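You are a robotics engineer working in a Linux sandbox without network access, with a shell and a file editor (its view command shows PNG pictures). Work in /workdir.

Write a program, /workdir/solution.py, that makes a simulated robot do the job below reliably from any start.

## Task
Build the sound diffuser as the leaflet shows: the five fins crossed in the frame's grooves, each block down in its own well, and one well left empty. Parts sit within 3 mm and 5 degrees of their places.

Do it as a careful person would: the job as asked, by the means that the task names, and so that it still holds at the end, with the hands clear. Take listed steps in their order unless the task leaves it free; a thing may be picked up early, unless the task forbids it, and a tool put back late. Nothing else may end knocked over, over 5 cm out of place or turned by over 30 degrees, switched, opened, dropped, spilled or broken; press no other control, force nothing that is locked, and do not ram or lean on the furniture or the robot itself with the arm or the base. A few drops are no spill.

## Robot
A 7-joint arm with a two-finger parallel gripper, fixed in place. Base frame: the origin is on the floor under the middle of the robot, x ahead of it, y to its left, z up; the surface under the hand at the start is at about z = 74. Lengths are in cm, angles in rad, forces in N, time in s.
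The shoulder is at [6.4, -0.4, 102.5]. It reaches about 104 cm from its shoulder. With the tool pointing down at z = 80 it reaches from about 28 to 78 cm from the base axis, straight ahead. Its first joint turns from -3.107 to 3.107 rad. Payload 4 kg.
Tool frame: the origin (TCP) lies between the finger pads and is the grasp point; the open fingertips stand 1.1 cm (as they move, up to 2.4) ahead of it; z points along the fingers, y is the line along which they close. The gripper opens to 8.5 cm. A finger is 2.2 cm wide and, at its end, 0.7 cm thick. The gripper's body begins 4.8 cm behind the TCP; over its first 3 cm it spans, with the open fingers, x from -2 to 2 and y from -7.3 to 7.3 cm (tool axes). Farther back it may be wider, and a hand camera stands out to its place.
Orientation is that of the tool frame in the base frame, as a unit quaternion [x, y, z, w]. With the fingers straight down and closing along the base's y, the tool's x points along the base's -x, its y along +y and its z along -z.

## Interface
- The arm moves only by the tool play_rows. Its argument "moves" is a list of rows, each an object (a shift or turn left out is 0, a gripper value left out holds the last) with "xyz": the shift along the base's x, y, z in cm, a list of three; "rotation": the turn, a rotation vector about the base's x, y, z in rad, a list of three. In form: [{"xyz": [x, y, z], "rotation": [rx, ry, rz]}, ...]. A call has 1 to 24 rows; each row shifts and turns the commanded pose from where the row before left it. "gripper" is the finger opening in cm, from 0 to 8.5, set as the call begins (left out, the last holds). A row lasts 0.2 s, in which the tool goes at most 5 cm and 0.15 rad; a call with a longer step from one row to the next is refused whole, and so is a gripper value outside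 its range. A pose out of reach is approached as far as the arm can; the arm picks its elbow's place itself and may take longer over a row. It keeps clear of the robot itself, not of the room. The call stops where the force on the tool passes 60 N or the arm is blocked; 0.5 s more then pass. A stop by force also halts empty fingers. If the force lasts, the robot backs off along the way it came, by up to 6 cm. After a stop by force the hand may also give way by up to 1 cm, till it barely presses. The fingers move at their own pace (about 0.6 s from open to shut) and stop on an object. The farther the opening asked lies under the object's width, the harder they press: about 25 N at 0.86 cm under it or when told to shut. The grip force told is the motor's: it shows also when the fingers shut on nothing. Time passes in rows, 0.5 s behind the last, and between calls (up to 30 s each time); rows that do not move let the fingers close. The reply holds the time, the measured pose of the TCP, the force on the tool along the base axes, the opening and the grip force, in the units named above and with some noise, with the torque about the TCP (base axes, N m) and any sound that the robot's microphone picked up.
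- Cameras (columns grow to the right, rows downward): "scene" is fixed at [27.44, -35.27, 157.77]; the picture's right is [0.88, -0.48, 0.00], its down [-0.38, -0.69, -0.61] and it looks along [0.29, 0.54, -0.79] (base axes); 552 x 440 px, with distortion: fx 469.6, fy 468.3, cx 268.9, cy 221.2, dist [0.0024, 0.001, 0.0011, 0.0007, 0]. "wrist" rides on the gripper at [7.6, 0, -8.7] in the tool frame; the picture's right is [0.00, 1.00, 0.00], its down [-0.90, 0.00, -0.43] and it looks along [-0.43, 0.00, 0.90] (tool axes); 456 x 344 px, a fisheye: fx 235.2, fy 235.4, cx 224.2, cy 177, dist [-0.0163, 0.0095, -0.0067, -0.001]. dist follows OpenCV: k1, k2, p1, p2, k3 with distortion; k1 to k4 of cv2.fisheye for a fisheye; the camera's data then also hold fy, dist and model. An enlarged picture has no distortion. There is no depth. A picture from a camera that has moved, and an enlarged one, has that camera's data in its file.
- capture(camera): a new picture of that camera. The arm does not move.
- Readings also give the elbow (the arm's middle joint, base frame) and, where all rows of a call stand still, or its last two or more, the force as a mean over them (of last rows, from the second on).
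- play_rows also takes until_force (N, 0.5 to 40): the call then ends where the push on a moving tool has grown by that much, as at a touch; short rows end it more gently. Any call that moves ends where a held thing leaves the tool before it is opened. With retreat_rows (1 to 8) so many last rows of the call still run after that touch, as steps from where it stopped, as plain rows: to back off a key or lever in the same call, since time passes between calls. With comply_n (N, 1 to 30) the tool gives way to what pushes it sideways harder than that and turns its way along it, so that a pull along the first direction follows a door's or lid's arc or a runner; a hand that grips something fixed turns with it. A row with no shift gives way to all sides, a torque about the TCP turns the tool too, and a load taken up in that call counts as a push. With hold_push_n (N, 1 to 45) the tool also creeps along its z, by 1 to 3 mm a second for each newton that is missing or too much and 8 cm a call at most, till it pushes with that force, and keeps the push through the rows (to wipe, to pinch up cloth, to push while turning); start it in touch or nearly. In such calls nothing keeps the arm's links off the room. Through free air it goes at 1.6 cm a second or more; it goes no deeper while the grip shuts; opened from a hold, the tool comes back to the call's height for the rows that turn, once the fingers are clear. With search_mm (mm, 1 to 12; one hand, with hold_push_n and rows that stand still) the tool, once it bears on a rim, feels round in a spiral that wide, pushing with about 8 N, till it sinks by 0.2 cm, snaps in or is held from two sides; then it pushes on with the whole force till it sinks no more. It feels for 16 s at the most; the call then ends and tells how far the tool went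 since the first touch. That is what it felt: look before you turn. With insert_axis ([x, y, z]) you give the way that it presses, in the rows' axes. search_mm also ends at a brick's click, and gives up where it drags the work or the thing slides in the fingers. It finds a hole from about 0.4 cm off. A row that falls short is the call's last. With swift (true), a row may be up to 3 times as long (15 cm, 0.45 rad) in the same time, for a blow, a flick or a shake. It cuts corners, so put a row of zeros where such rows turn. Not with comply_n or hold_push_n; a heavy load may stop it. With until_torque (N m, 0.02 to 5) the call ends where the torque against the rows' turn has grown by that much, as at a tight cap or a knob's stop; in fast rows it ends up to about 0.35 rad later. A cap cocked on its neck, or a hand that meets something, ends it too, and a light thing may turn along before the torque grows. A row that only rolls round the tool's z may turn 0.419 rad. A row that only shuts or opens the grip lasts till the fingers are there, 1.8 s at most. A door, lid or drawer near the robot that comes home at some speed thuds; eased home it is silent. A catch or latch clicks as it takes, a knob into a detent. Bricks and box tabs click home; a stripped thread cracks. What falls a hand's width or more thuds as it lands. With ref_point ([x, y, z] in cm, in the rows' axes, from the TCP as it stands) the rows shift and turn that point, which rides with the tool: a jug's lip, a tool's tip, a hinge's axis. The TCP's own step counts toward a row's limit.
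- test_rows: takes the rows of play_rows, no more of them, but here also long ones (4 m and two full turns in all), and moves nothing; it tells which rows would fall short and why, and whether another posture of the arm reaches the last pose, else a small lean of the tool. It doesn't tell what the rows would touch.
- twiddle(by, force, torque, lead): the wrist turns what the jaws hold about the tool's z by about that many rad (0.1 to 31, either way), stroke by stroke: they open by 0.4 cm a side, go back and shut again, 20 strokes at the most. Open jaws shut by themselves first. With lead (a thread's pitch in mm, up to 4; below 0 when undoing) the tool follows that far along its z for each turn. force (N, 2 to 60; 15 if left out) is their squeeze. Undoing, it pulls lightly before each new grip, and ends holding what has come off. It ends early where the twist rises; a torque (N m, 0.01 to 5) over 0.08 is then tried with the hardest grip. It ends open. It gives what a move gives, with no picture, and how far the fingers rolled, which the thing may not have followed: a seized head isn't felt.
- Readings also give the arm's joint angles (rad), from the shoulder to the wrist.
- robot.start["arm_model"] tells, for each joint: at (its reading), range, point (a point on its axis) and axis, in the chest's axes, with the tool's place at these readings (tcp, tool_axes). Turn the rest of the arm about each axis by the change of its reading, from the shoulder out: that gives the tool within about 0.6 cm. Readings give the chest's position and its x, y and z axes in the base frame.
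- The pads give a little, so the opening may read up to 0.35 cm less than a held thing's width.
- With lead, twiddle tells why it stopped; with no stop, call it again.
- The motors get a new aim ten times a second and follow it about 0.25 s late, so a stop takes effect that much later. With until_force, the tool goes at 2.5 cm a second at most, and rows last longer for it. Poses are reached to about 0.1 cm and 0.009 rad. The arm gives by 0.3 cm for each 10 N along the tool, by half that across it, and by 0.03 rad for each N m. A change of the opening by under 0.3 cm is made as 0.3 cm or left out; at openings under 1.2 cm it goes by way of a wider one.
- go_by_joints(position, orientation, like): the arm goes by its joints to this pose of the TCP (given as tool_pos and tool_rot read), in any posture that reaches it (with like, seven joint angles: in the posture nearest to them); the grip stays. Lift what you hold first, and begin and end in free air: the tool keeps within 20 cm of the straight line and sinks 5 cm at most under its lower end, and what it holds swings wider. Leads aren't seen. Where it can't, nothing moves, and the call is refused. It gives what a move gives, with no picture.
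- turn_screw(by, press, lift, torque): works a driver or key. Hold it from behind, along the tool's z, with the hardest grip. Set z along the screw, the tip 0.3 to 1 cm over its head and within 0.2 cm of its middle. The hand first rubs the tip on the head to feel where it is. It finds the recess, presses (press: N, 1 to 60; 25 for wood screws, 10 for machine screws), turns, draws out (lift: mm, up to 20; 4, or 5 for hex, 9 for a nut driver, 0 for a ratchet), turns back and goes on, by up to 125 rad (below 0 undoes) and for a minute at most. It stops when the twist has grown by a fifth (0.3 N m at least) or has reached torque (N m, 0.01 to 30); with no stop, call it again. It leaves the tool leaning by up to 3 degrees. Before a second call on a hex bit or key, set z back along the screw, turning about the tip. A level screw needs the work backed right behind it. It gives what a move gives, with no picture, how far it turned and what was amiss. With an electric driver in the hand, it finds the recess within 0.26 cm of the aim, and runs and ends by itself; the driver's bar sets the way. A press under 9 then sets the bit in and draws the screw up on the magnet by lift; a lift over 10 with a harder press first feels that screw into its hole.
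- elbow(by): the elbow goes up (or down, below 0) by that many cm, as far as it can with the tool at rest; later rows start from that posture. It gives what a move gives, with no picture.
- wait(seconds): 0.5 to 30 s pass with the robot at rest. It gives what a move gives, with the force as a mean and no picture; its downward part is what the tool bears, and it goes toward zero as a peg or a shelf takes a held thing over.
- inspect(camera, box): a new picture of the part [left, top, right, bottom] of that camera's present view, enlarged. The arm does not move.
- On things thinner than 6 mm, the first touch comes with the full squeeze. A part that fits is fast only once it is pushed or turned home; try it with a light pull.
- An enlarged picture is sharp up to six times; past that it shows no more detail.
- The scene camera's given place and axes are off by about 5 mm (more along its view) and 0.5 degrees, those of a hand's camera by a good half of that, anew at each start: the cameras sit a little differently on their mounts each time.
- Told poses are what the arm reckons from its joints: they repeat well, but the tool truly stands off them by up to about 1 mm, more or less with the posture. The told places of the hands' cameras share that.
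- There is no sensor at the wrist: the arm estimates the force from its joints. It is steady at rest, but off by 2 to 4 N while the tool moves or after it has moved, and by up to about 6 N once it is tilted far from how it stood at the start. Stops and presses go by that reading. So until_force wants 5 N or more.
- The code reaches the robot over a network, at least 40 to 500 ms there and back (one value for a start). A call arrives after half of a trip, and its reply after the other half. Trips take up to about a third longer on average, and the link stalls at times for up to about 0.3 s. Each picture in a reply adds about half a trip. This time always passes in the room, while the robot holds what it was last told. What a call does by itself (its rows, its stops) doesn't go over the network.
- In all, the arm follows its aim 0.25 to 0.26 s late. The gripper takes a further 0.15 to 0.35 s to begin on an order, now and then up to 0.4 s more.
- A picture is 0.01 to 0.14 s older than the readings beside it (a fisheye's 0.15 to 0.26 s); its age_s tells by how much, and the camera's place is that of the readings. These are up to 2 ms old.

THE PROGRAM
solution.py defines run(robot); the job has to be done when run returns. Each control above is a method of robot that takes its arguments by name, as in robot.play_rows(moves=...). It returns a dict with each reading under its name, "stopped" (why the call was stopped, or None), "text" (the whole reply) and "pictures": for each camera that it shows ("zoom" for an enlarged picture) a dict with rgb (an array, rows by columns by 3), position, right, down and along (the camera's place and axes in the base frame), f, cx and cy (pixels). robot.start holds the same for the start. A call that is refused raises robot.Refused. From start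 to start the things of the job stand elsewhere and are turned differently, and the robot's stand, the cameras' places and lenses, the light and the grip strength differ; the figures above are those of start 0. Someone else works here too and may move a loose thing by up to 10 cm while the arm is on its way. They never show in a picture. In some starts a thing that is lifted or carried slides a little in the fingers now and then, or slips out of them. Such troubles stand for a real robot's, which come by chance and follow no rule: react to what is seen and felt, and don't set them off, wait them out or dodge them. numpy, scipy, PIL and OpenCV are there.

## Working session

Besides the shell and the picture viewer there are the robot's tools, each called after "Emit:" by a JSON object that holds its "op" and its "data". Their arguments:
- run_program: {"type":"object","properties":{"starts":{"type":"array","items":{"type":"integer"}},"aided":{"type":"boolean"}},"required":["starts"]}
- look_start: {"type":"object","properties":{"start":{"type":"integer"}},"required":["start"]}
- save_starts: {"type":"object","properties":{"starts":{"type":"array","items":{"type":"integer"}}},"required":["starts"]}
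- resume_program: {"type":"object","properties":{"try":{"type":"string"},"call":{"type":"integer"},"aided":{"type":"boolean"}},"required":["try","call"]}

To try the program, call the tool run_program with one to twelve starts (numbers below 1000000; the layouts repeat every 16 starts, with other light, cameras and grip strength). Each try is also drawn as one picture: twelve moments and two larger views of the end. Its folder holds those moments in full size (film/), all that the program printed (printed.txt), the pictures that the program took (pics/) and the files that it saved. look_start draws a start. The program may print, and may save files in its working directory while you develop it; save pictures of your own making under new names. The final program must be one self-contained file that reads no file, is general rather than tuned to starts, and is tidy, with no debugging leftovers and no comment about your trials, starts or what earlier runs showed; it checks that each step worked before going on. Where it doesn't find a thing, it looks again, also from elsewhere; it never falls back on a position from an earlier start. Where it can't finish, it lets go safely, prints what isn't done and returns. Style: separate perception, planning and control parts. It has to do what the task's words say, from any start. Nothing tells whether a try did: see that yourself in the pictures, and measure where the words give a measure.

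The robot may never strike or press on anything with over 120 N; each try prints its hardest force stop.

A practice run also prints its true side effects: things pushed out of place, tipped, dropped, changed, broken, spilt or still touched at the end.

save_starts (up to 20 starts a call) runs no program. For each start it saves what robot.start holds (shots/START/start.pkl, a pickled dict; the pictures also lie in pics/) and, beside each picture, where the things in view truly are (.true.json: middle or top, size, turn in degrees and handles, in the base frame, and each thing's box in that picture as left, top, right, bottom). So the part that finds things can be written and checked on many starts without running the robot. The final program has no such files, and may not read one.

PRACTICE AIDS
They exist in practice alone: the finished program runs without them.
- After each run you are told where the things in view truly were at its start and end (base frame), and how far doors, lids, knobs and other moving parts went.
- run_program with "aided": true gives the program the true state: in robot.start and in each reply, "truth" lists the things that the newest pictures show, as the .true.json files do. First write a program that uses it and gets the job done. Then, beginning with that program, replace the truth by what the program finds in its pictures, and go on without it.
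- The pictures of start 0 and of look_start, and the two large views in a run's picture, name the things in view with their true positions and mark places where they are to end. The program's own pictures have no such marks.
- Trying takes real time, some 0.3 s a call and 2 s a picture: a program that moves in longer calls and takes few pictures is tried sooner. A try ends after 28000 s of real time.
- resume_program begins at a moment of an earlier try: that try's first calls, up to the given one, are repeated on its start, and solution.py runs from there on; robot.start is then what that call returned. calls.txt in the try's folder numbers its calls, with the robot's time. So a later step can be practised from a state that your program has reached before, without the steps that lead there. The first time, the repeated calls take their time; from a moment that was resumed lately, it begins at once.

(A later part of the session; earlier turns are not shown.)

View /workdir/pics/m0.png

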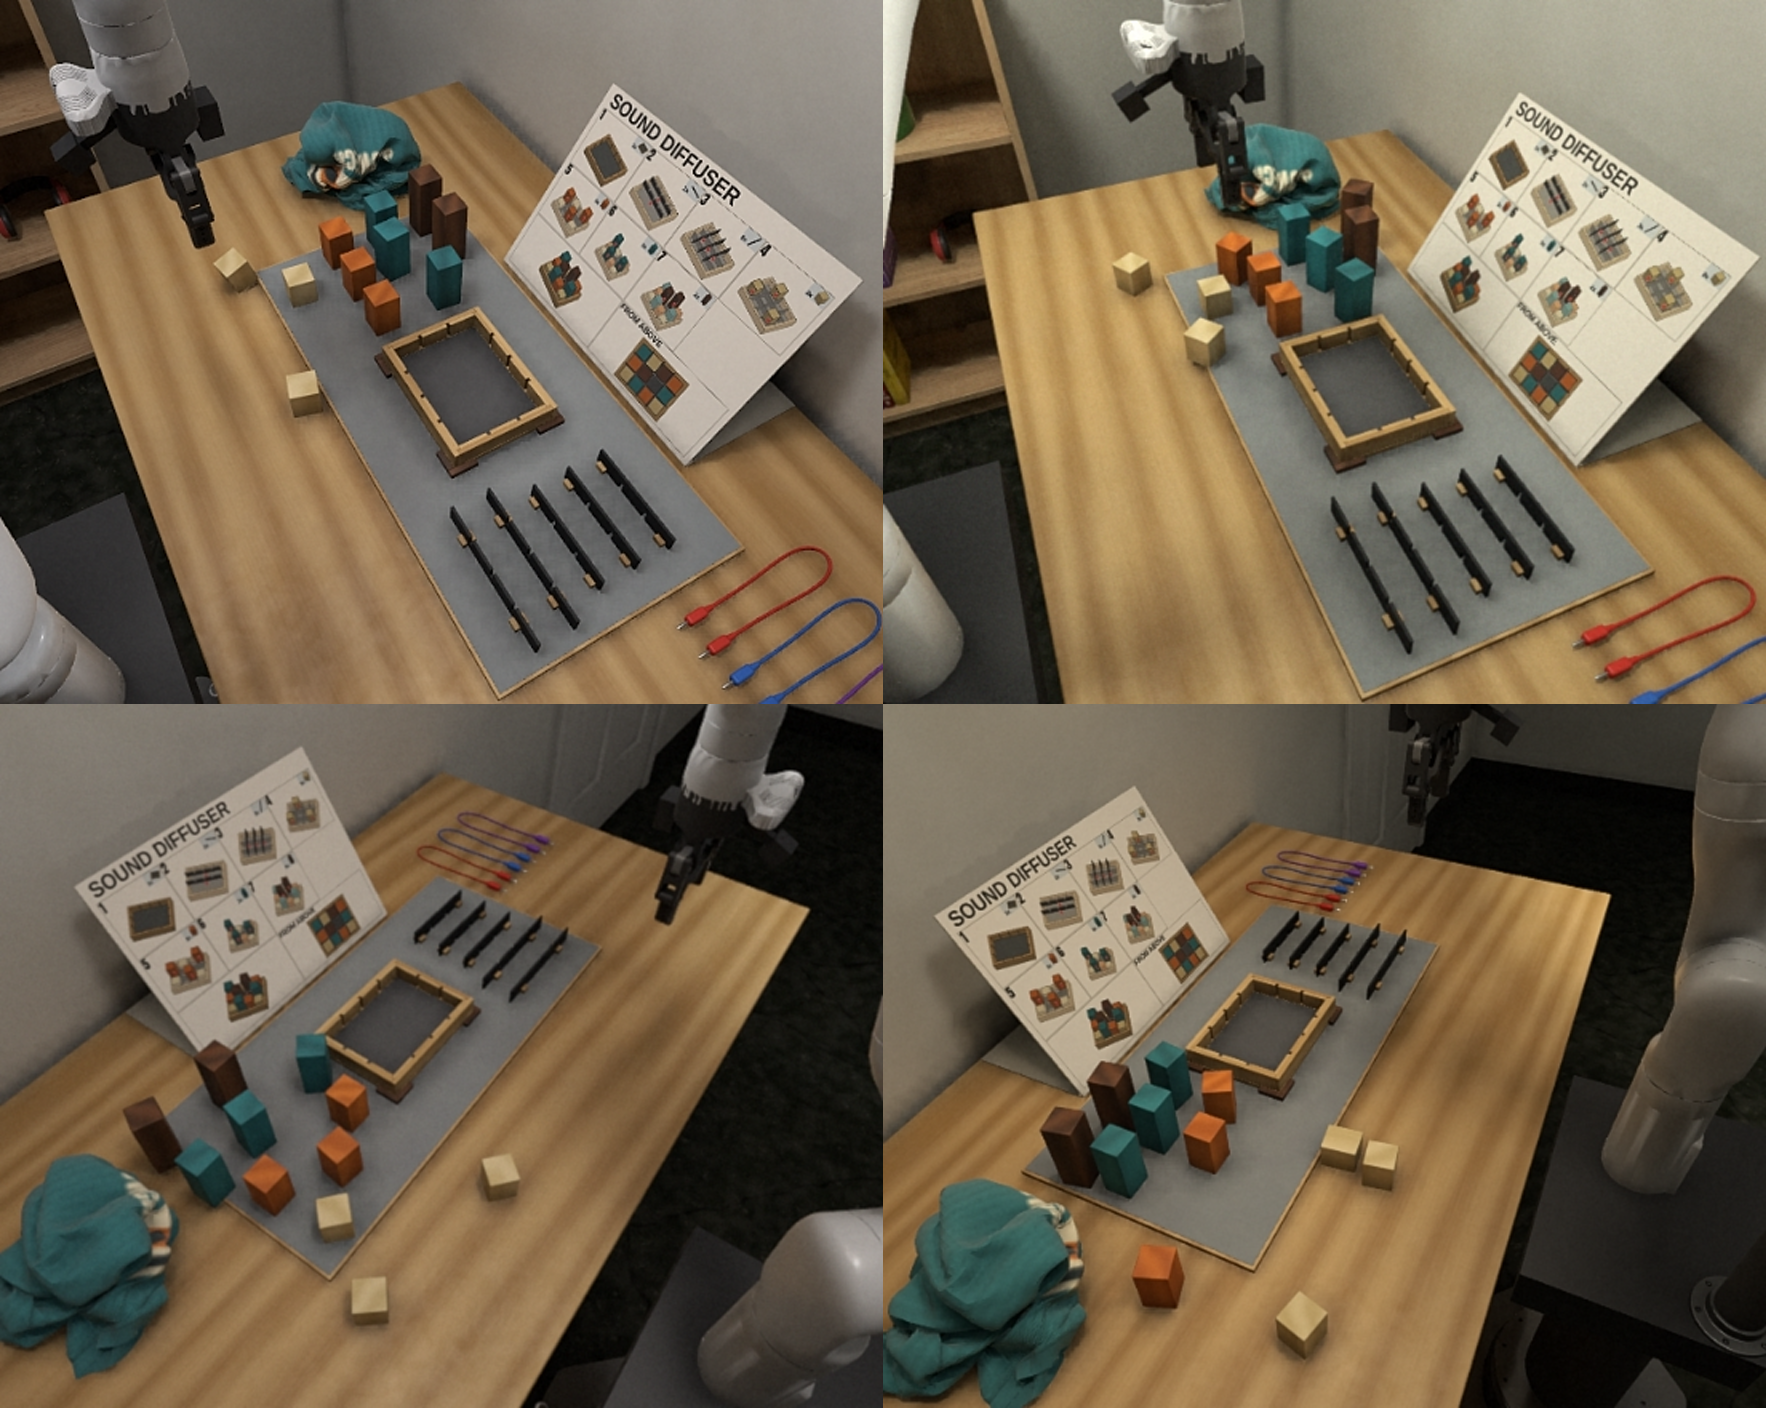

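View /workdir/pics/m1.png

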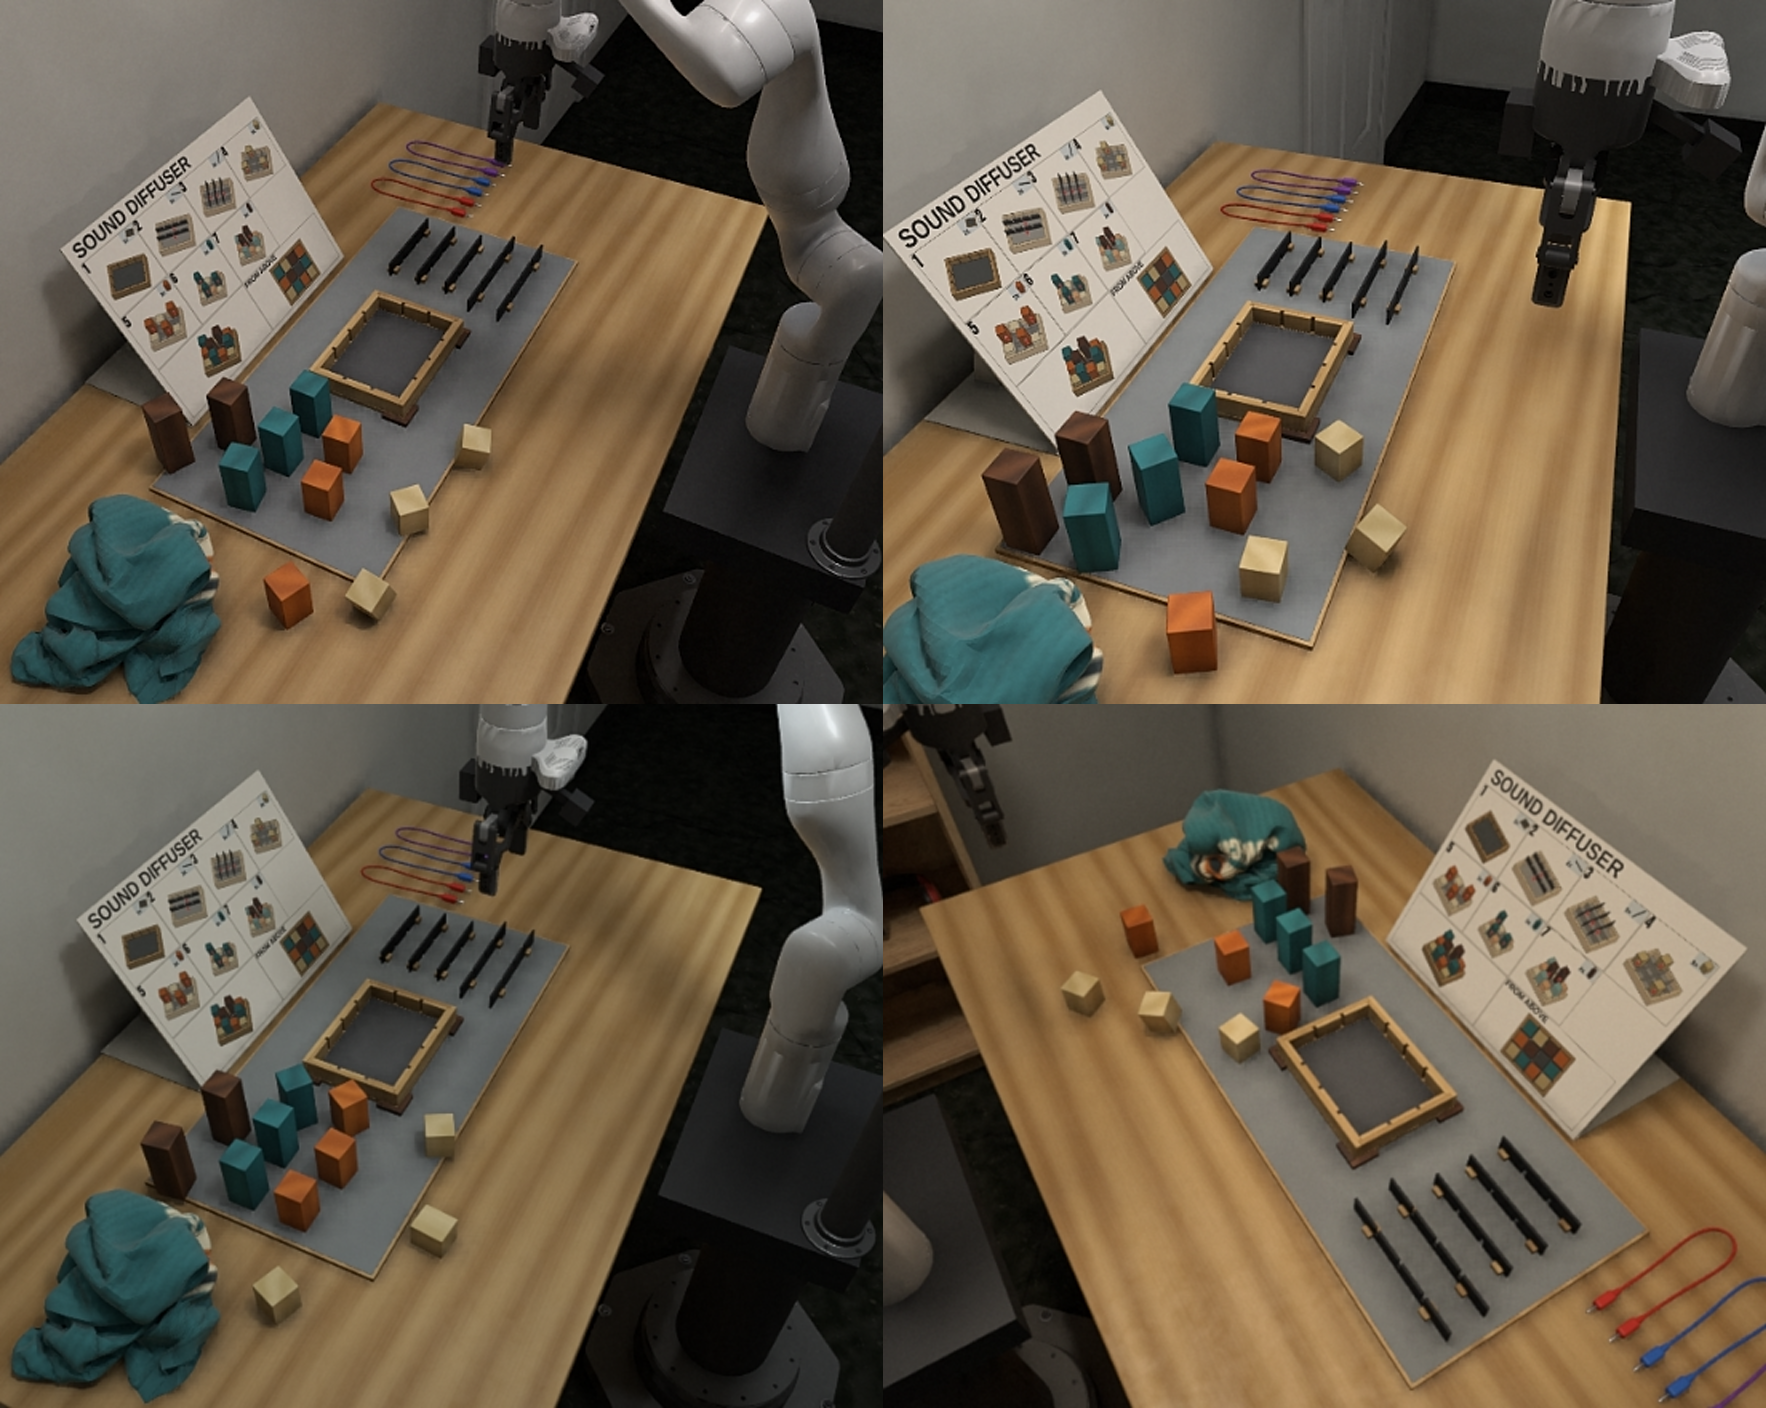

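View /workdir/pics/m2.png

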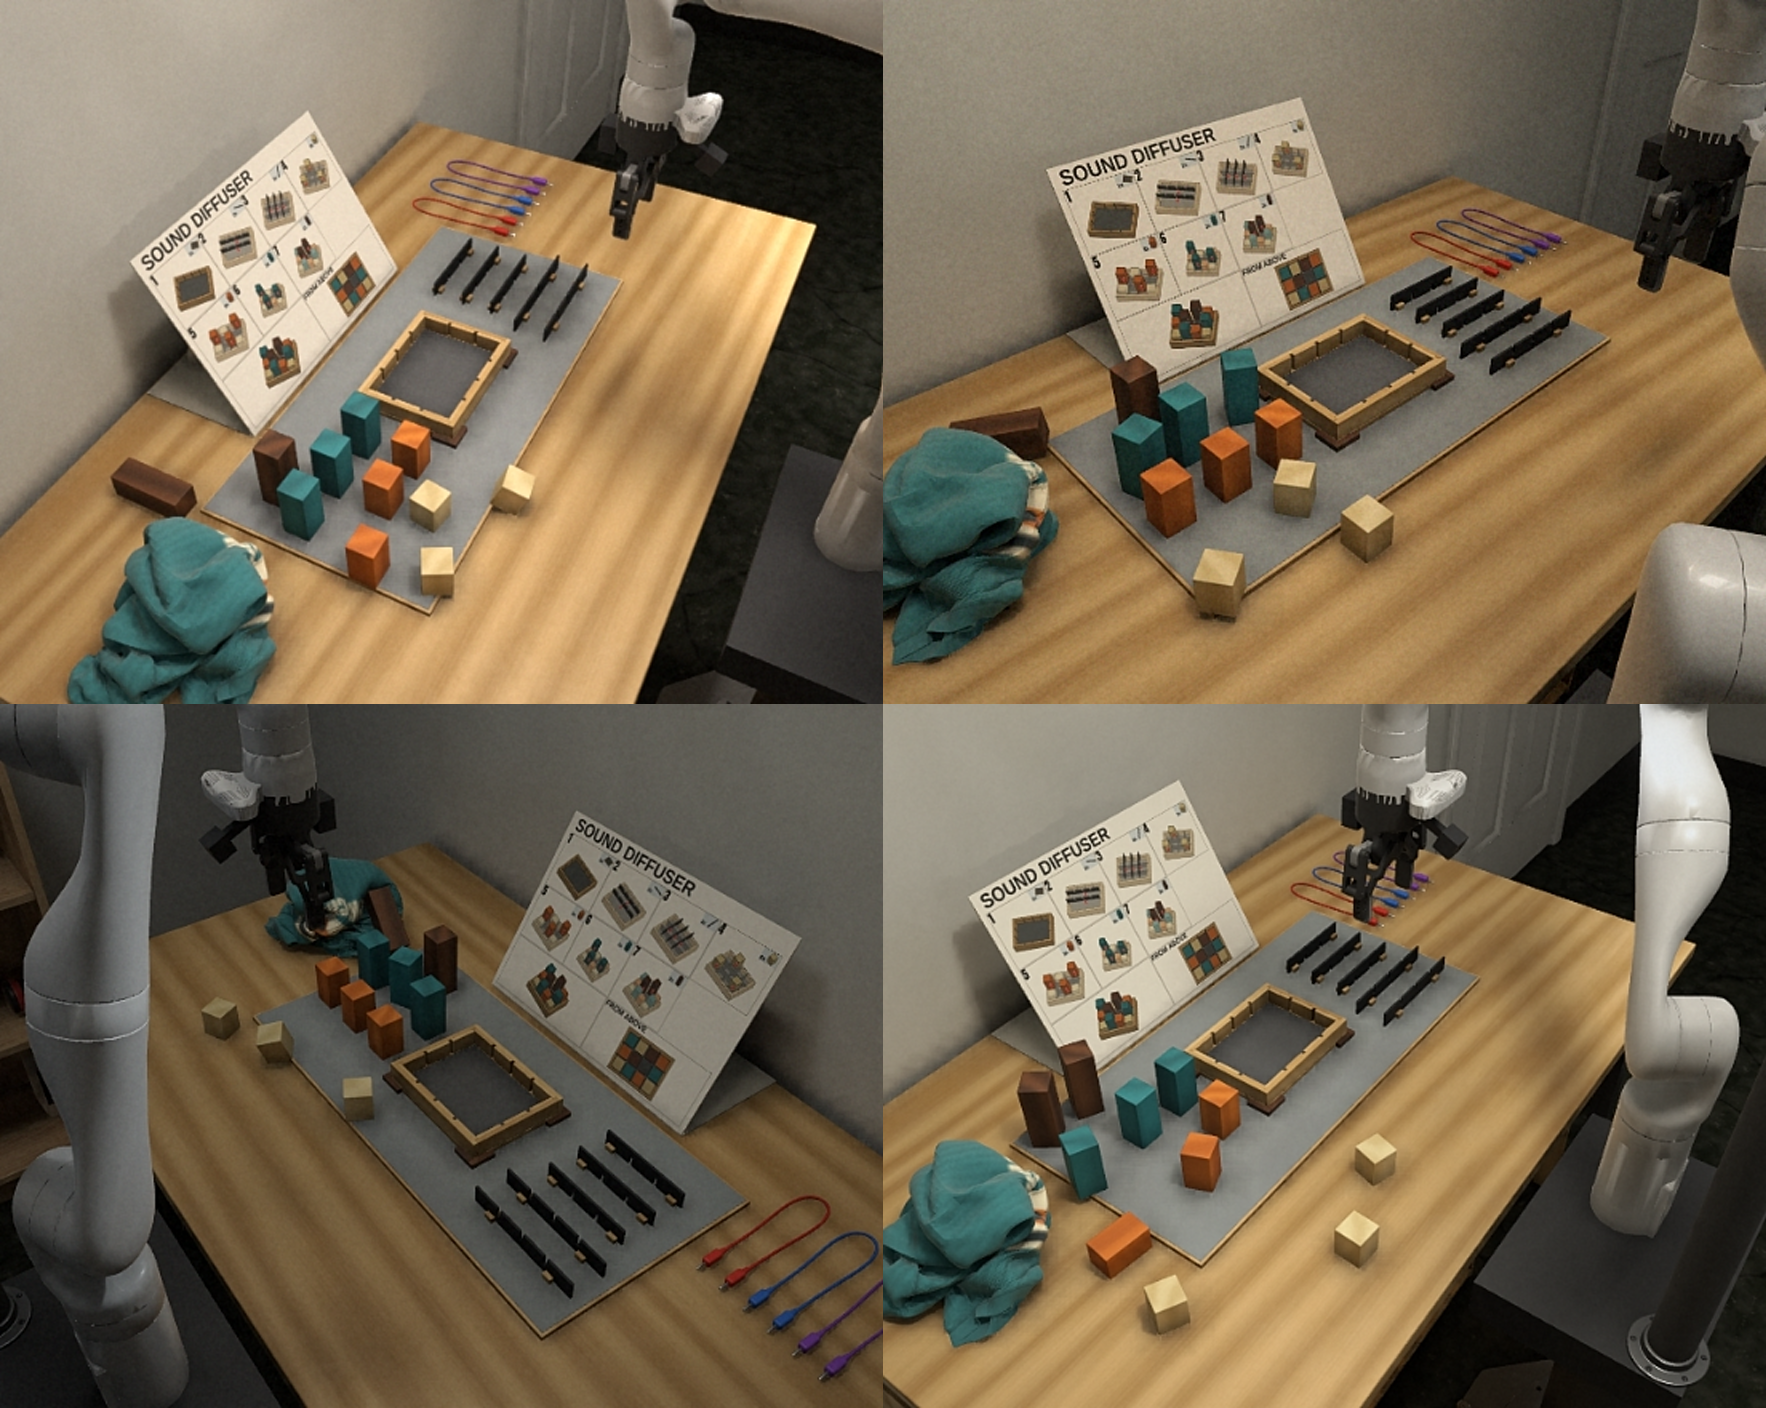

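View /workdir/pics/m3.png

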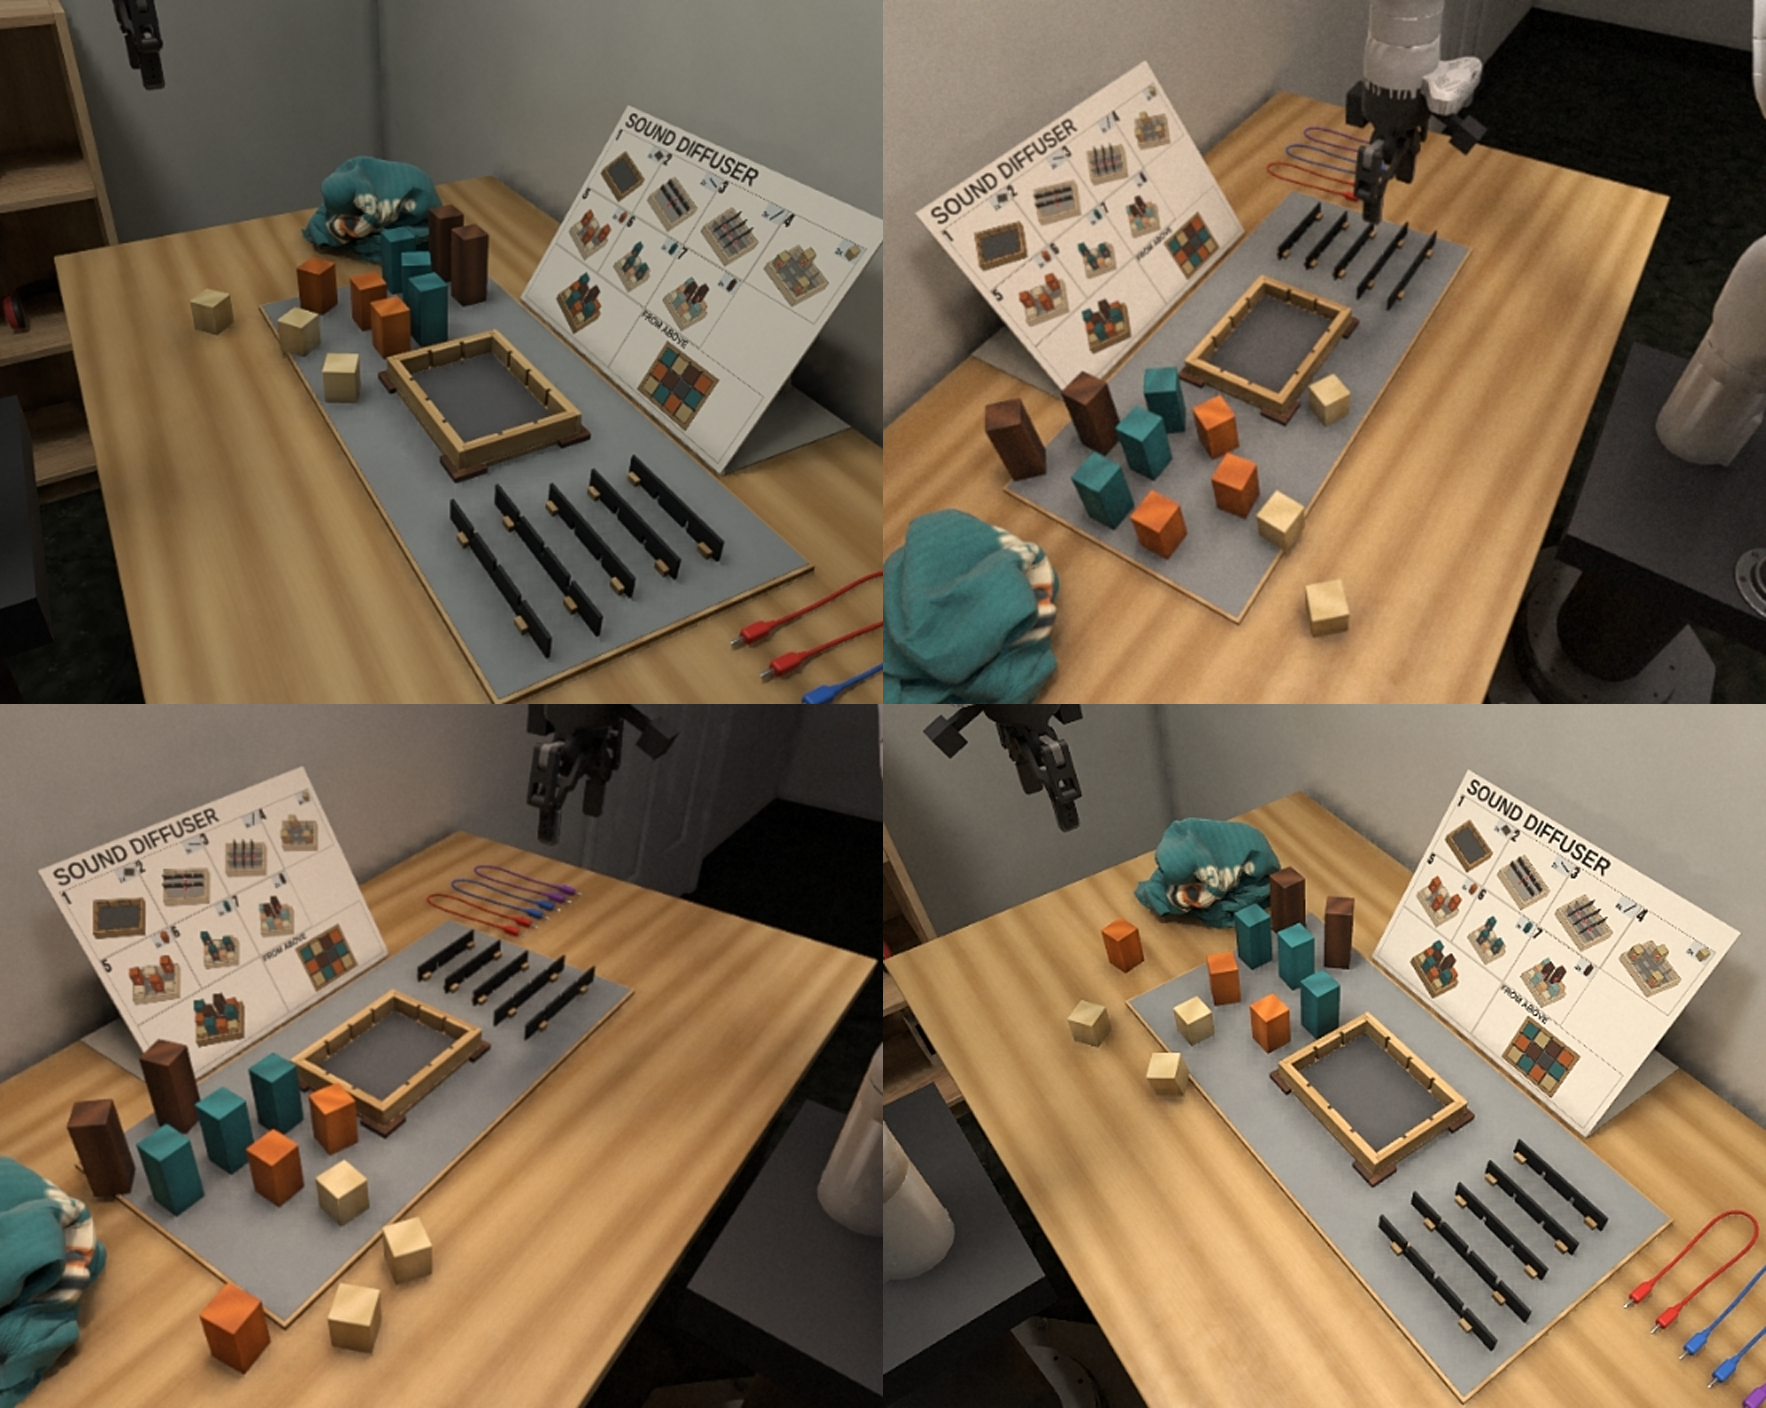

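```bash
cd /workdir; python3 -c "
import json,pickle
for i in range(16):
    t={}
    for c in ('scene','wrist'):
        for x in json.load(open(f'shots/{i}/pics/000_{c}.true.json'))['things']:
            t[(x['name'],tuple(x['centre']))]=x
    d=pickle.load(open(f'shots/{i}/start.pkl','rb'))
    print('==',i,d['tool_pos'],d['chest position'],d['pictures']['scene']['position'],len(t))
    f=[x for x in t.values() if 'fin' in x['name']]
    print('  fins',f[0]['centre'],f[-1]['centre'],[x['yaw'] for x in f],f[0]['foot_top_z'])
    print('  ','; '.join(f\"{x['name'][:2]} {x['centre'][0]},{x['centre'][1]},{x['centre'][2]} y{x['yaw']:.0f}\"+(f\" T{x['tilt']}\" if x['tilt'] else '') for x in t.values() if 'fin' not in x['name']))
"
```

```text
== 0 [35.04, 29.79, 105.31] [0.01, -0.0, 102.49] [ 27.44 -35.27 157.77] 16
  fins [49.7, -10.0, 76.2] [69.7, -10.0, 76.2] [-90.0, -90.0, -90.0, -90.0, -90.0] [74.9, 77.5]
   cr 41.1,48.5,76.7 y102 T15; cr 48.2,40.6,77.2 y84; cr 41.2,23.0,76.3 y75; or 56.3,45.0,78.2 y-90; or 56.3,37.5,78.2 y-90; or 56.3,30.0,78.2 y-90; te 63.9,45.0,79.2 y-90; te 62.5,38.8,79.2 y6; te 66.3,30.0,79.2 y-94; br 71.5,45.0,80.2 y-90; br 71.5,37.5,80.2 y-90
== 1 [47.62, 26.2, 103.1] [0.0, 0.0, 102.51] [ 27.43 -47.51 145.79] 16
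  fins [49.7, -10.0, 76.2] [69.7, -10.0, 76.2] [-90.0, -90.0, -90.0, -90.0, -90.0] [74.9, 77.5]
   cr 39.3,48.7,76.3 y-59; cr 48.7,37.5,77.2 y-90; cr 44.5,28.8,77.2 y129; or 53.9,43.8,78.2 y-57; or 56.3,37.5,78.2 y-90; or 56.3,30.0,78.2 y-90; te 63.9,45.0,79.2 y-90; te 65.5,37.2,79.2 y-63; te 66.1,28.3,79.2 y16; br 74.3,44.7,80.2 y44; br 71.5,37.5,80.2 y-90
== 2 [36.57, -37.23, 100.38] [0.01, -0.0, 102.48] [ 21.45  35.25 155.26] 16
  fins [54.7, -40.0, 76.2] [74.7, -40.0, 76.2] [-90.0, -90.0, -90.0, -90.0, -90.0] [74.9, 77.5]
   cr 42.8,18.5,76.3 y130; cr 52.3,13.3,77.2 y49; cr 39.3,-3.3,76.3 y-131; or 61.3,15.0,78.2 y-90; or 56.8,6.9,78.2 y83; or 61.3,0.0,78.2 y-90; te 68.3,18.6,79.2 y-89; te 68.9,10.3,79.2 y170; te 68.8,-2.0,79.2 y-139; br 76.9,18.8,80.2 y67; br 76.5,7.5,80.2 y-90
== 3 [43.05, -15.84, 109.21] [-0.01, 0.01, 102.49] [ 20.31  67.11 147.08] 16
  fins [49.7, -25.0, 76.2] [69.7, -25.0, 76.2] [-90.0, -90.0, -90.0, -90.0, -90.0] [74.9, 77.5]
   cr 35.7,38.1,76.3 y166; cr 35.6,15.4,76.3 y-79; cr 41.2,14.6,75.9 y98 T90; or 51.9,40.1,77.3 y-160; or 56.3,22.5,78.2 y-90; or 58.8,15.1,78.2 y118; te 63.9,30.0,79.2 y-90; te 63.9,22.5,79.2 y-90; te 66.5,15.2,79.2 y-7; br 69.7,31.2,80.2 y102; br 69.6,22.7,80.2 y-171
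== 4 [47.89, 1.39, 109.94] [0.01, 0.0, 102.49] [ 11.11 101.27 175.51] 16
  fins [49.7, -10.0, 76.2] [69.7, -10.0, 76.2] [-90.0, -90.0, -90.0, -90.0, -90.0] [74.9, 77.5]
   cr 43.2,50.8,76.8 y172 T20; cr 44.6,38.3,77.2 y47; cr 41.9,25.1,76.8 y-157 T15; or 51.5,55.5,77.3 y66; or 55.4,41.2,78.2 y94; or 57.0,33.5,78.2 y-175; te 65.0,44.6,79.2 y100; te 63.9,37.5,79.2 y-90; te 63.9,30.0,79.2 y-90; br 77.2,43.6,80.2 y-116; br 71.5,37.5,80.2 y-90
== 5 [30.07, 32.64, 109.22] [0.0, 0.0, 102.5] [ 30.73  88.49 140.93] 16
  fins [49.7, -10.0, 76.2] [69.7, -10.0, 76.2] [-90.0, -90.0, -90.0, -90.0, -90.0] [74.9, 77.5]
   cr 50.2,44.1,77.2 y8; cr 41.2,36.7,76.7 y72 T16; cr 48.2,26.7,77.2 y-27; or 53.7,52.6,77.3 y-65; or 56.3,37.5,78.2 y-90; or 56.3,30.0,78.2 y-90; te 67.0,46.4,79.2 y115; te 64.1,38.7,79.2 y138; te 63.9,30.0,79.2 y-90; br 74.7,46.5,80.2 y-90; br 71.2,39.7,80.2 y89
== 6 [44.76, 10.55, 110.29] [-0.01, -0.01, 102.49] [ 11.07 101.47 177.33] 16
  fins [49.7, -10.0, 76.2] [69.7, -10.0, 76.2] [-90.0, -90.0, -90.0, -90.0, -90.0] [74.9, 77.5]
   cr 52.3,56.6,76.3 y159; cr 39.7,40.4,75.9 y84 T90; cr 45.2,27.1,77.2 y-62; or 56.3,45.0,78.2 y-90; or 55.2,37.1,78.2 y85; or 57.8,29.0,78.2 y60; te 63.9,45.0,79.2 y-90; te 63.9,37.5,79.2 y-90; te 64.7,31.0,79.2 y-37; br 73.2,47.8,80.2 y100; br 71.5,37.5,80.2 y-90
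== 7 [35.64, 29.06, 105.44] [0.01, -0.0, 102.48] [ 28.41 -53.69 158.16] 16
  fins [54.7, -30.0, 76.2] [74.7, -30.0, 76.2] [-90.0, -90.0, -90.0, -90.0, -90.0] [74.9, 77.5]
   cr 39.3,26.3,76.3 y124; cr 47.1,17.1,76.9 y48 T15; cr 54.3,7.0,77.2 y-78; or 50.9,33.0,77.3 y-95; or 60.1,20.1,78.2 y87; or 61.4,7.9,78.2 y-143; te 68.9,25.0,79.2 y-90; te 68.9,17.5,79.2 y-90; te 68.9,10.0,79.2 y-90; br 74.7,27.7,80.2 y-6; br 78.7,20.5,80.2 y163
== 8 [43.83, -13.95, 104.31] [-0.01, 0.0, 102.48] [ 19.81  88.3  176.57] 16
  fins [54.7, -25.0, 76.2] [74.7, -25.0, 76.2] [-90.0, -90.0, -90.0, -90.0, -90.0] [74.9, 77.5]
   cr 49.9,29.7,77.2 y119; cr 55.1,21.4,77.2 y-9; cr 46.9,14.0,76.8 y10 T21; or 58.0,32.2,78.2 y91; or 61.3,22.5,78.2 y-90; or 61.3,15.0,78.2 y-90; te 68.9,30.0,79.2 y-90; te 68.9,22.5,79.2 y-90; te 68.9,15.0,79.2 y-90; br 89.3,34.7,75.9 y-179 T90; br 74.1,27.2,80.2 y90
== 9 [30.26, -41.09, 99.21] [-0.0, 0.01, 102.46] [ -0.69  36.06 139.29] 16
  fins [49.7, -50.0, 76.2] [69.7, -50.0, 76.2] [-90.0, -90.0, -90.0, -90.0, -90.0] [74.9, 77.5]
   cr 44.6,7.3,77.2 y36; cr 49.3,-6.3,77.2 y127; cr 40.6,-8.4,76.3 y-180; or 56.3,5.0,78.2 y-90; or 56.3,-2.5,78.2 y-90; or 56.3,-10.0,78.2 y-90; te 62.5,4.2,79.2 y-162; te 63.9,-2.5,79.2 y-90; te 65.3,-11.6,79.2 y-118; br 80.0,13.1,76.4 y147 T95; br 69.5,0.0,80.2 y-179
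== 10 [41.53, 24.03, 109.0] [0.01, 0.0, 102.48] [  0.19 -63.84 168.67] 16
  fins [49.7, -10.0, 76.2] [69.7, -10.0, 76.2] [-90.0, -90.0, -90.0, -90.0, -90.0] [74.9, 77.5]
   cr 38.7,49.3,76.3 y-154; cr 42.6,38.8,77.0 y57 T18; cr 46.1,21.1,77.2 y-119; or 56.3,45.0,78.2 y-90; or 56.3,37.5,78.2 y-90; or 56.3,30.0,78.2 y-90; te 63.9,45.0,79.2 y-90; te 65.5,38.2,79.2 y-157; te 63.9,30.0,79.2 y-90; br 71.9,53.8,78.9 y83 T47; br 71.5,37.5,80.2 y-90
== 11 [43.67, 1.66, 107.42] [0.01, -0.01, 102.47] [ -6.67  87.23 170.63] 16
  fins [49.7, -20.0, 76.2] [69.7, -20.0, 76.2] [-90.0, -90.0, -90.0, -90.0, -90.0] [74.9, 77.5]
   cr 42.5,46.1,76.3 y152; cr 30.2,25.9,76.3 y-3; cr 35.3,13.8,76.3 y74; or 53.0,43.0,75.9 y-97 T90; or 52.2,28.6,78.2 y-68; or 56.3,20.0,78.2 y-90; te 63.6,37.9,79.2 y65; te 63.9,27.5,79.2 y-90; te 63.9,20.0,79.2 y-90; br 73.9,35.1,80.2 y-143; br 73.9,28.0,80.2 y-116
== 12 [38.97, 24.42, 110.2] [0.01, 0.0, 102.48] [ 27.77 -74.64 134.49] 16
  fins [54.7, -30.0, 76.2] [74.7, -30.0, 76.2] [-90.0, -90.0, -90.0, -90.0, -90.0] [74.9, 77.5]
   cr 42.0,27.4,76.3 y-140; cr 50.8,15.7,77.2 y126; cr 52.2,3.5,77.2 y-118; or 56.4,24.6,78.2 y-54; or 61.3,17.5,78.2 y-90; or 61.3,10.0,78.2 y-90; te 68.9,25.0,79.2 y-90; te 68.1,17.0,79.2 y158; te 66.8,10.4,79.2 y180; br 76.5,25.0,80.2 y-90; br 76.5,17.5,80.2 y-90
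== 13 [48.74, 4.89, 99.94] [-0.0, -0.01, 102.47] [ 22.51  71.02 150.28] 16
  fins [49.7, -10.0, 76.2] [69.7, -10.0, 76.2] [-90.0, -90.0, -90.0, -90.0, -90.0] [74.9, 77.5]
   cr 36.0,43.7,76.3 y-140; cr 45.1,37.6,77.2 y85; cr 48.5,19.7,77.2 y-28; or 56.3,45.0,78.2 y-90; or 51.6,36.7,78.2 y-85; or 58.3,30.9,78.2 y-118; te 63.9,45.0,79.2 y-90; te 63.9,37.5,79.2 y-90; te 65.7,31.1,79.2 y-55; br 76.9,44.9,80.2 y-135; br 71.5,37.5,80.2 y-90
== 14 [45.96, -0.48, 106.85] [0.01, 0.0, 102.49] [  5.7   74.59 141.66] 16
  fins [49.7, -10.0, 76.2] [69.7, -10.0, 76.2] [-90.0, -90.0, -90.0, -90.0, -90.0] [74.9, 77.5]
   cr 38.4,44.9,76.3 y-63; cr 39.4,36.2,76.3 y-32; cr 49.0,35.1,77.2 y-9; or 45.6,52.7,77.3 y-81; or 56.3,37.5,78.2 y-90; or 56.7,28.2,78.2 y73; te 63.9,45.0,79.2 y-90; te 63.9,37.5,79.2 y-90; te 63.9,30.0,79.2 y-90; br 71.3,47.9,80.2 y-45; br 73.5,37.1,80.2 y-72
== 15 [40.63, 17.91, 109.14] [-0.0, -0.01, 102.47] [ 16.74 -61.6  157.25] 16
  fins [49.7, -40.0, 76.2] [69.7, -40.0, 76.2] [-90.0, -90.0, -90.0, -90.0, -90.0] [74.9, 77.5]
   cr 37.2,16.6,76.3 y33; cr 48.7,7.5,77.2 y-90; cr 41.2,1.8,76.7 y46 T11; or 48.3,27.1,77.3 y12; or 56.0,11.1,78.2 y66; or 56.3,0.0,78.2 y-90; te 63.9,15.0,79.2 y-90; te 66.3,7.7,79.2 y-3; te 63.2,-2.0,79.2 y0; br 71.6,17.0,80.2 y0; br 73.7,7.2,80.2 y-134
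```

```bash
cd /workdir; cat > solution.py <<'E'
import numpy as np, pickle, time
from scipy.spatial.transform import Rotation as Rot
def goto(robot, r, pos, R, **kw):
    p0=np.array(r['tool_pos']); R0=Rot.from_quat(r['tool_rot'])
    d=np.array(pos)-p0; w=(R*R0.inv()).as_rotvec()
    n=int(max(1,np.ceil(np.linalg.norm(d)/4),np.ceil(np.linalg.norm(w)/0.14)))
    rows=[dict(xyz=list(d/n),rotation=list(w/n))]*n
    while rows:
        r=robot.play_rows(moves=rows[:24],**kw); rows=rows[24:]
    print(r['text'], list(r['pictures']))
    return r
def run(robot):
    r=robot.start
    print([k for k in r], dir(robot))
    if 'truth' in r: print(r['truth'])
    D=Rot.from_quat([0,1,0,0])
    z=robot.inspect(camera='scene',box=[310,50,545,295]); print(z['text'],{k:v for k,v in z['pictures']['zoom'].items() if k!='rgb'},z['pictures']['zoom']['rgb'].shape)
    z=robot.inspect(camera='scene',box=[230,185,360,300])
    z=robot.inspect(camera='scene',box=[275,275,430,415])
    r=goto(robot,r,[58,12,108],Rot.from_euler('y',-0.5)*D)
    z=robot.capture(camera='wrist'); print(z['text'])
    z=robot.inspect(camera='wrist',box=[120,60,330,240]); print(z['text'],{k:v for k,v in z['pictures']['zoom'].items() if k!='rgb'},z['pictures']['zoom']['rgb'].shape)
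    r=goto(robot,r,[64,12,92],D)
    z=robot.capture(camera='wrist')
    r=goto(robot,r,[60,-10,88],D)
    z=robot.capture(camera='wrist')
    print(z.get('truth'))
E
```

```text
(no output)
```

Emit:
{"op": "run_program", "data": {"starts": [0], "aided": true}}

```text
start 0: the program ran to its end; ended at 9 s after 10 calls; force stops 0; side effects: none; picture: runs/003_start0/film.png
truly, at the start (base frame, cm): long fin middle [49.7, -10.0, 76.2], turned -90.0 degrees; long fin middle [54.7, -10.0, 76.2], turned -90.0 degrees; short fin middle [59.7, -10.0, 76.2], turned -90.0 degrees; short fin middle [64.7, -10.0, 76.2], turned -90.0 degrees; short fin middle [69.7, -10.0, 76.2], turned -90.0 degrees; cream block middle [41.1, 48.5, 76.7], turned 102.0 degrees; cream block middle [48.2, 40.6, 77.2], turned 84.0 degrees; cream block middle [41.2, 23.0, 76.3], turned 75.0 degrees; orange block middle [56.3, 45.0, 78.2], turned -90.0 degrees; orange block middle [56.3, 37.5, 78.2], turned -90.0 degrees; orange block middle [56.3, 30.0, 78.2], turned -90.0 degrees; teal block middle [63.9, 45.0, 79.2], turned -90.0 degrees; teal block middle [62.5, 38.8, 79.2], turned 6.0 degrees; teal block middle [66.3, 30.0, 79.2], turned -94.0 degrees; brown block middle [71.5, 45.0, 80.2], turned -90.0 degrees; brown block middle [71.5, 37.5, 80.2], turned -90.0 degrees
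truly, at the end (base frame, cm): long fin middle [49.7, -10.0, 76.2], turned -90.0 degrees; long fin middle [54.7, -10.0, 76.2], turned -90.0 degrees; short fin middle [59.7, -10.0, 76.2], turned -90.0 degrees; short fin middle [64.7, -10.0, 76.2], turned -90.0 degrees; short fin middle [69.7, -10.0, 76.2], turned -90.0 degrees; cream block middle [41.1, 48.5, 76.7], turned 102.0 degrees; cream block middle [41.2, 23.0, 76.3], turned 75.0 degrees; orange block middle [56.3, 45.0, 78.2], turned -90.0 degrees; orange block middle [56.3, 30.0, 78.2], turned -90.0 degrees; teal block middle [63.9, 45.0, 79.2], turned -90.0 degrees; teal block middle [62.5, 38.8, 79.2], turned 6.0 degrees; teal block middle [66.3, 30.0, 79.2], turned -94.0 degrees; brown block middle [71.5, 45.0, 80.2], turned -90.0 degrees; brown block middle [71.5, 37.5, 80.2], turned -90.0 degrees; red plug middle [67.1, -24.2, 74.6], turned 90.0 degrees; red plug middle [67.1, -27.7, 74.6], turned 90.0 degrees
.001, 1.0, 0.003, 0.001]
contact_force: [1.4, 1.2, 0.7]
torque: [-0.08, 0.24, 0.09]
opening: 8.53
grasp_force: 0.0
joint angles: [-0.532, 0.812, -0.653, 1.356, 0.501, 1.138, 2.965]
elbow: [31.8, -15.91, 131.71]
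joints allow a turn about the tool's z of: [6.283, -0.349]
chest position: [0.01, -0.0, 102.49]
chest axes: [[1.0, 0.0, 0.0], [0.0, 1.0, 0.0], [0.0, 0.0, 1.0]] []
[{'name': 'long fin', 'centre': [49.7, -10.0, 76.2], 'size': [18.1, 0.4, 2.6], 'yaw': -90.0, 'tilt': 0, 'foot_top_z': [74.9, 77.5]}, {'name': 'long fin', 'centre': [54.7, -10.0, 76.2], 'size': [18.1, 0.4, 2.6], 'yaw': -90.0, 'tilt': 0, 'foot_top_z': [74.9, 77.5]}, {'name': 'short fin', 'centre': [59.7, -10.0, 76.2], 'size': [13.7, 0.4, 2.6], 'yaw': -90.0, 'tilt': 0, 'foot_top_z': [74.9, 77.5]}, {'name': 'short fin', 'centre': [64.7, -10.0, 76.2], 'size': [13.7, 0.4, 2.6], 'yaw': -90.0, 'tilt': 0, 'foot_top_z': [74.9, 77.5]}, {'name': 'short fin', 'centre': [69.7, -10.0, 76.2], 'size': [13.7, 0.4, 2.6], 'yaw': -90.0, 'tilt': 0, 'foot_top_z': [74.9, 77.5]}, {'name': 'cream block', 'centre': [41.1, 48.5, 76.7], 'size': [3.9, 3.9, 4.6], 'yaw': 102.0, 'tilt': 15, 'foot_top_z': [74.0, 79.4]}, {'name': 'cream block', 'centre': [48.2, 40.6, 77.2], 'size': [3.9, 3.9, 4.6], 'yaw': 84.0, 'tilt': 0, 'foot_top_z': [74.9, 79.5]}, {'name': 'cream block', 'centre': [41.2, 23.0, 76.3], 'size': [3.9, 3.9, 4.6], 'yaw': 75.0, 'tilt': 0, 'foot_top_z': [74.0, 78.6]}, {'name': 'orange block', 'centre': [56.3, 45.0, 78.2], 'size': [3.9, 3.9, 6.6], 'yaw': -90.0, 'tilt': 0, 'foot_top_z': [74.9, 81.5]}, {'name': 'orange block', 'centre': [56.3, 37.5, 78.2], 'size': [3.9, 3.9, 6.6], 'yaw': -90.0, 'tilt': 0, 'foot_top_z': [74.9, 81.5]}, {'name': 'orange block', 'centre': [56.3, 30.0, 78.2], 'size': [3.9, 3.9, 6.6], 'yaw': -90.0, 'tilt': 0, 'foot_top_z': [74.9, 81.5]}, {'name': 'teal block', 'centre': [63.9, 45.0, 79.2], 'size': [3.9, 3.9, 8.6], 'yaw': -90.0, 'tilt': 0, 'foot_top_z': [74.9, 83.5]}, {'name': 'teal block', 'centre': [62.5, 38.8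, 79.2], 'size': [3.9, 3.9, 8.6], 'yaw': 6.0, 'tilt': 0, 'foot_top_z': [74.9, 83.5]}, {'name': 'teal block', 'centre': [66.3, 30.0, 79.2], 'size': [3.9, 3.9, 8.6], 'yaw': -94.0, 'tilt': 0, 'foot_top_z': [74.9, 83.5]}, {'name': 'brown block', 'centre': [71.5, 45.0, 80.2], 'size': [3.9, 3.9, 10.6], 'yaw': -90.0, 'tilt': 0, 'foot_top_z': [74.9, 85.5]}, {'name': 'brown block', 'centre': [71.5, 37.5, 80.2], 'size': [3.9, 3.9, 10.6], 'yaw': -90.0, 'tilt': 0, 'foot_top_z': [74.9, 85.5]}]
```

```bash
cd /workdir; ls -R runs/003_start0 | head -60; cat runs/003_start0/calls.txt; cut -c1-400 runs/003_start0/printed.txt | head -80
```

```text
runs/003_start0:
calls.txt
film
film.png
pics
printed.txt
solution.py

runs/003_start0/film:
00_0s.png
01_0s.png
02_0s.png
03_7s.png
04_7s.png
05_7s.png
06_7s.png
07_7s.png
08_7s.png
09_9s.png
10_9s.png
11_9s.png

runs/003_start0/pics:
000_scene.json
000_scene.png
000_wrist.json
000_wrist.png
001_zoom.json
001_zoom.png
002_zoom.json
002_zoom.png
003_zoom.json
003_zoom.png
005_wrist.json
005_wrist.png
006_zoom.json
006_zoom.png
009_wrist.json
009_wrist.png
011_wrist.json
011_wrist.png
1 0.1 s inspect
2 0.4 s inspect
3 0.7 s inspect
4 3.9 s play_rows
5 4.0 s capture
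6 4.3 s inspect
7 6.9 s play_rows
8 7.1 s capture
9 9.1 s play_rows
10 9.3 s capture
['stopped', 'text', 'clock', 'tool_pos', 'tool_rot', 'contact_force', 'torque', 'opening', 'grasp_force', 'joint angles', 'elbow', 'chest position', 'chest axes', 'truth', 'pictures', 'arm_model'] ['Refused', '__class__', '__delattr__', '__dict__', '__dir__', '__doc__', '__eq__', '__firstlineno__', '__format__', '__ge__', '__getattr__', '__getattribute__', '__getstate__', '__gt__', '__hash__', '__
[{'name': 'long fin', 'centre': [49.7, -10.0, 76.2], 'size': [18.1, 0.4, 2.6], 'yaw': -90.0, 'tilt': 0, 'foot_top_z': [74.9, 77.5]}, {'name': 'long fin', 'centre': [54.7, -10.0, 76.2], 'size': [18.1, 0.4, 2.6], 'yaw': -90.0, 'tilt': 0, 'foot_top_z': [74.9, 77.5]}, {'name': 'short fin', 'centre': [59.7, -10.0, 76.2], 'size': [13.7, 0.4, 2.6], 'yaw': -90.0, 'tilt': 0, 'foot_top_z': [74.9, 77.5]}, {'
1.80 times; it has an f, cx and cy of its own {'position': array([ 27.44, -35.27, 157.77]), 'right': array([ 0.8796, -0.4758,  0.    ]), 'down': array([-0.376 , -0.695 , -0.6129]), 'along': array([ 0.2916,  0.539 , -0.7902]), 'f': 846.4, 'cx': 38.6, 'cy': 309.5, 'age_s': 0.131} (443, 552, 3)
clock: 3.9
tool_pos: [57.93, 12.13, 107.96]
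tool_rot: [0.001, 0.969, -0.002, 0.247]
contact_force: [1.8, 0.8, -0.3]
torque: [0.1, 0.02, 0.02]
opening: 8.53
grasp_force: 0.1
joint angles: [0.38, 0.209, 0.082, 1.635, 0.178, 0.827, 2.747]
elbow: [14.3, 2.8, 143.6]
joints allow a turn about the tool's z of: [6.283, -0.349]
chest position: [0.01, -0.0, 102.49]
chest axes: [[1.0, 0.0, 0.0], [0.0, 1.0, 0.0], [0.0, 0.0, 1.0]] []
taken
1.82 times; it has an f, cx and cy of its own {'position': array([ 47.12,  12.12, 111.93]), 'right': array([ 0.003 ,  1.    , -0.0018]), 'down': array([ 5.870e-01, -4.000e-04,  8.097e-01]), 'along': array([ 0.8097, -0.0035, -0.587 ]), 'f': 428.6, 'cx': 225.8, 'cy': 291.3, 'age_s': 0.194} (456, 456, 3)
clock: 6.9
tool_pos: [64.13, 11.9, 92.21]
tool_rot: [0.0, 1.0, 0.002, -0.001]
contact_force: [0.9, 0.6, 0.1]
torque: [0.02, 0.2, 0.0]
opening: 8.53
grasp_force: 0.1
joint angles: [0.218, 0.771, 0.044, 1.107, -0.035, 1.265, 2.965]
elbow: [34.8, 5.82, 132.61]
joints allow a turn about the tool's z of: [6.283, -0.524]
chest position: [0.01, -0.0, 102.49]
chest axes: [[1.0, 0.0, 0.0], [0.0, 1.0, 0.0], [0.0, 0.0, 1.0]] []
clock: 9.1
tool_pos: [59.93, -10.03, 87.89]
tool_rot: [-0.001, 1.0, 0.003, 0.001]
contact_force: [1.4, 1.2, 0.7]
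torque: [-0.08, 0.24, 0.09]
opening: 8.53
grasp_force: 0.0
joint angles: [-0.532, 0.812, -0.653, 1.356, 0.501, 1.138, 2.965]
elbow: [31.8, -15.91, 131.71]
joints allow a turn about the tool's z of: [6.283, -0.349]
chest position: [0.01, -0.0, 102.49]
chest axes: [[1.0, 0.0, 0.0], [0.0, 1.0, 0.0], [0.0, 0.0, 1.0]] []
[{'name': 'long fin', 'centre': [49.7, -10.0, 76.2], 'size': [18.1, 0.4, 2.6], 'yaw': -90.0, 'tilt': 0, 'foot_top_z': [74.9, 77.5]}, {'name': 'long fin', 'centre': [54.7, -10.0, 76.2], 'size': [18.1, 0.4, 2.6], 'yaw': -90.0, 'tilt': 0, 'foot_top_z': [74.9, 77.5]}, {'name': 'short fin', 'centre': [59.7, -10.0, 76.2], 'size': [13.7, 0.4, 2.6], 'yaw': -90.0, 'tilt': 0, 'foot_top_z': [74.9, 77.5]}, {'
```

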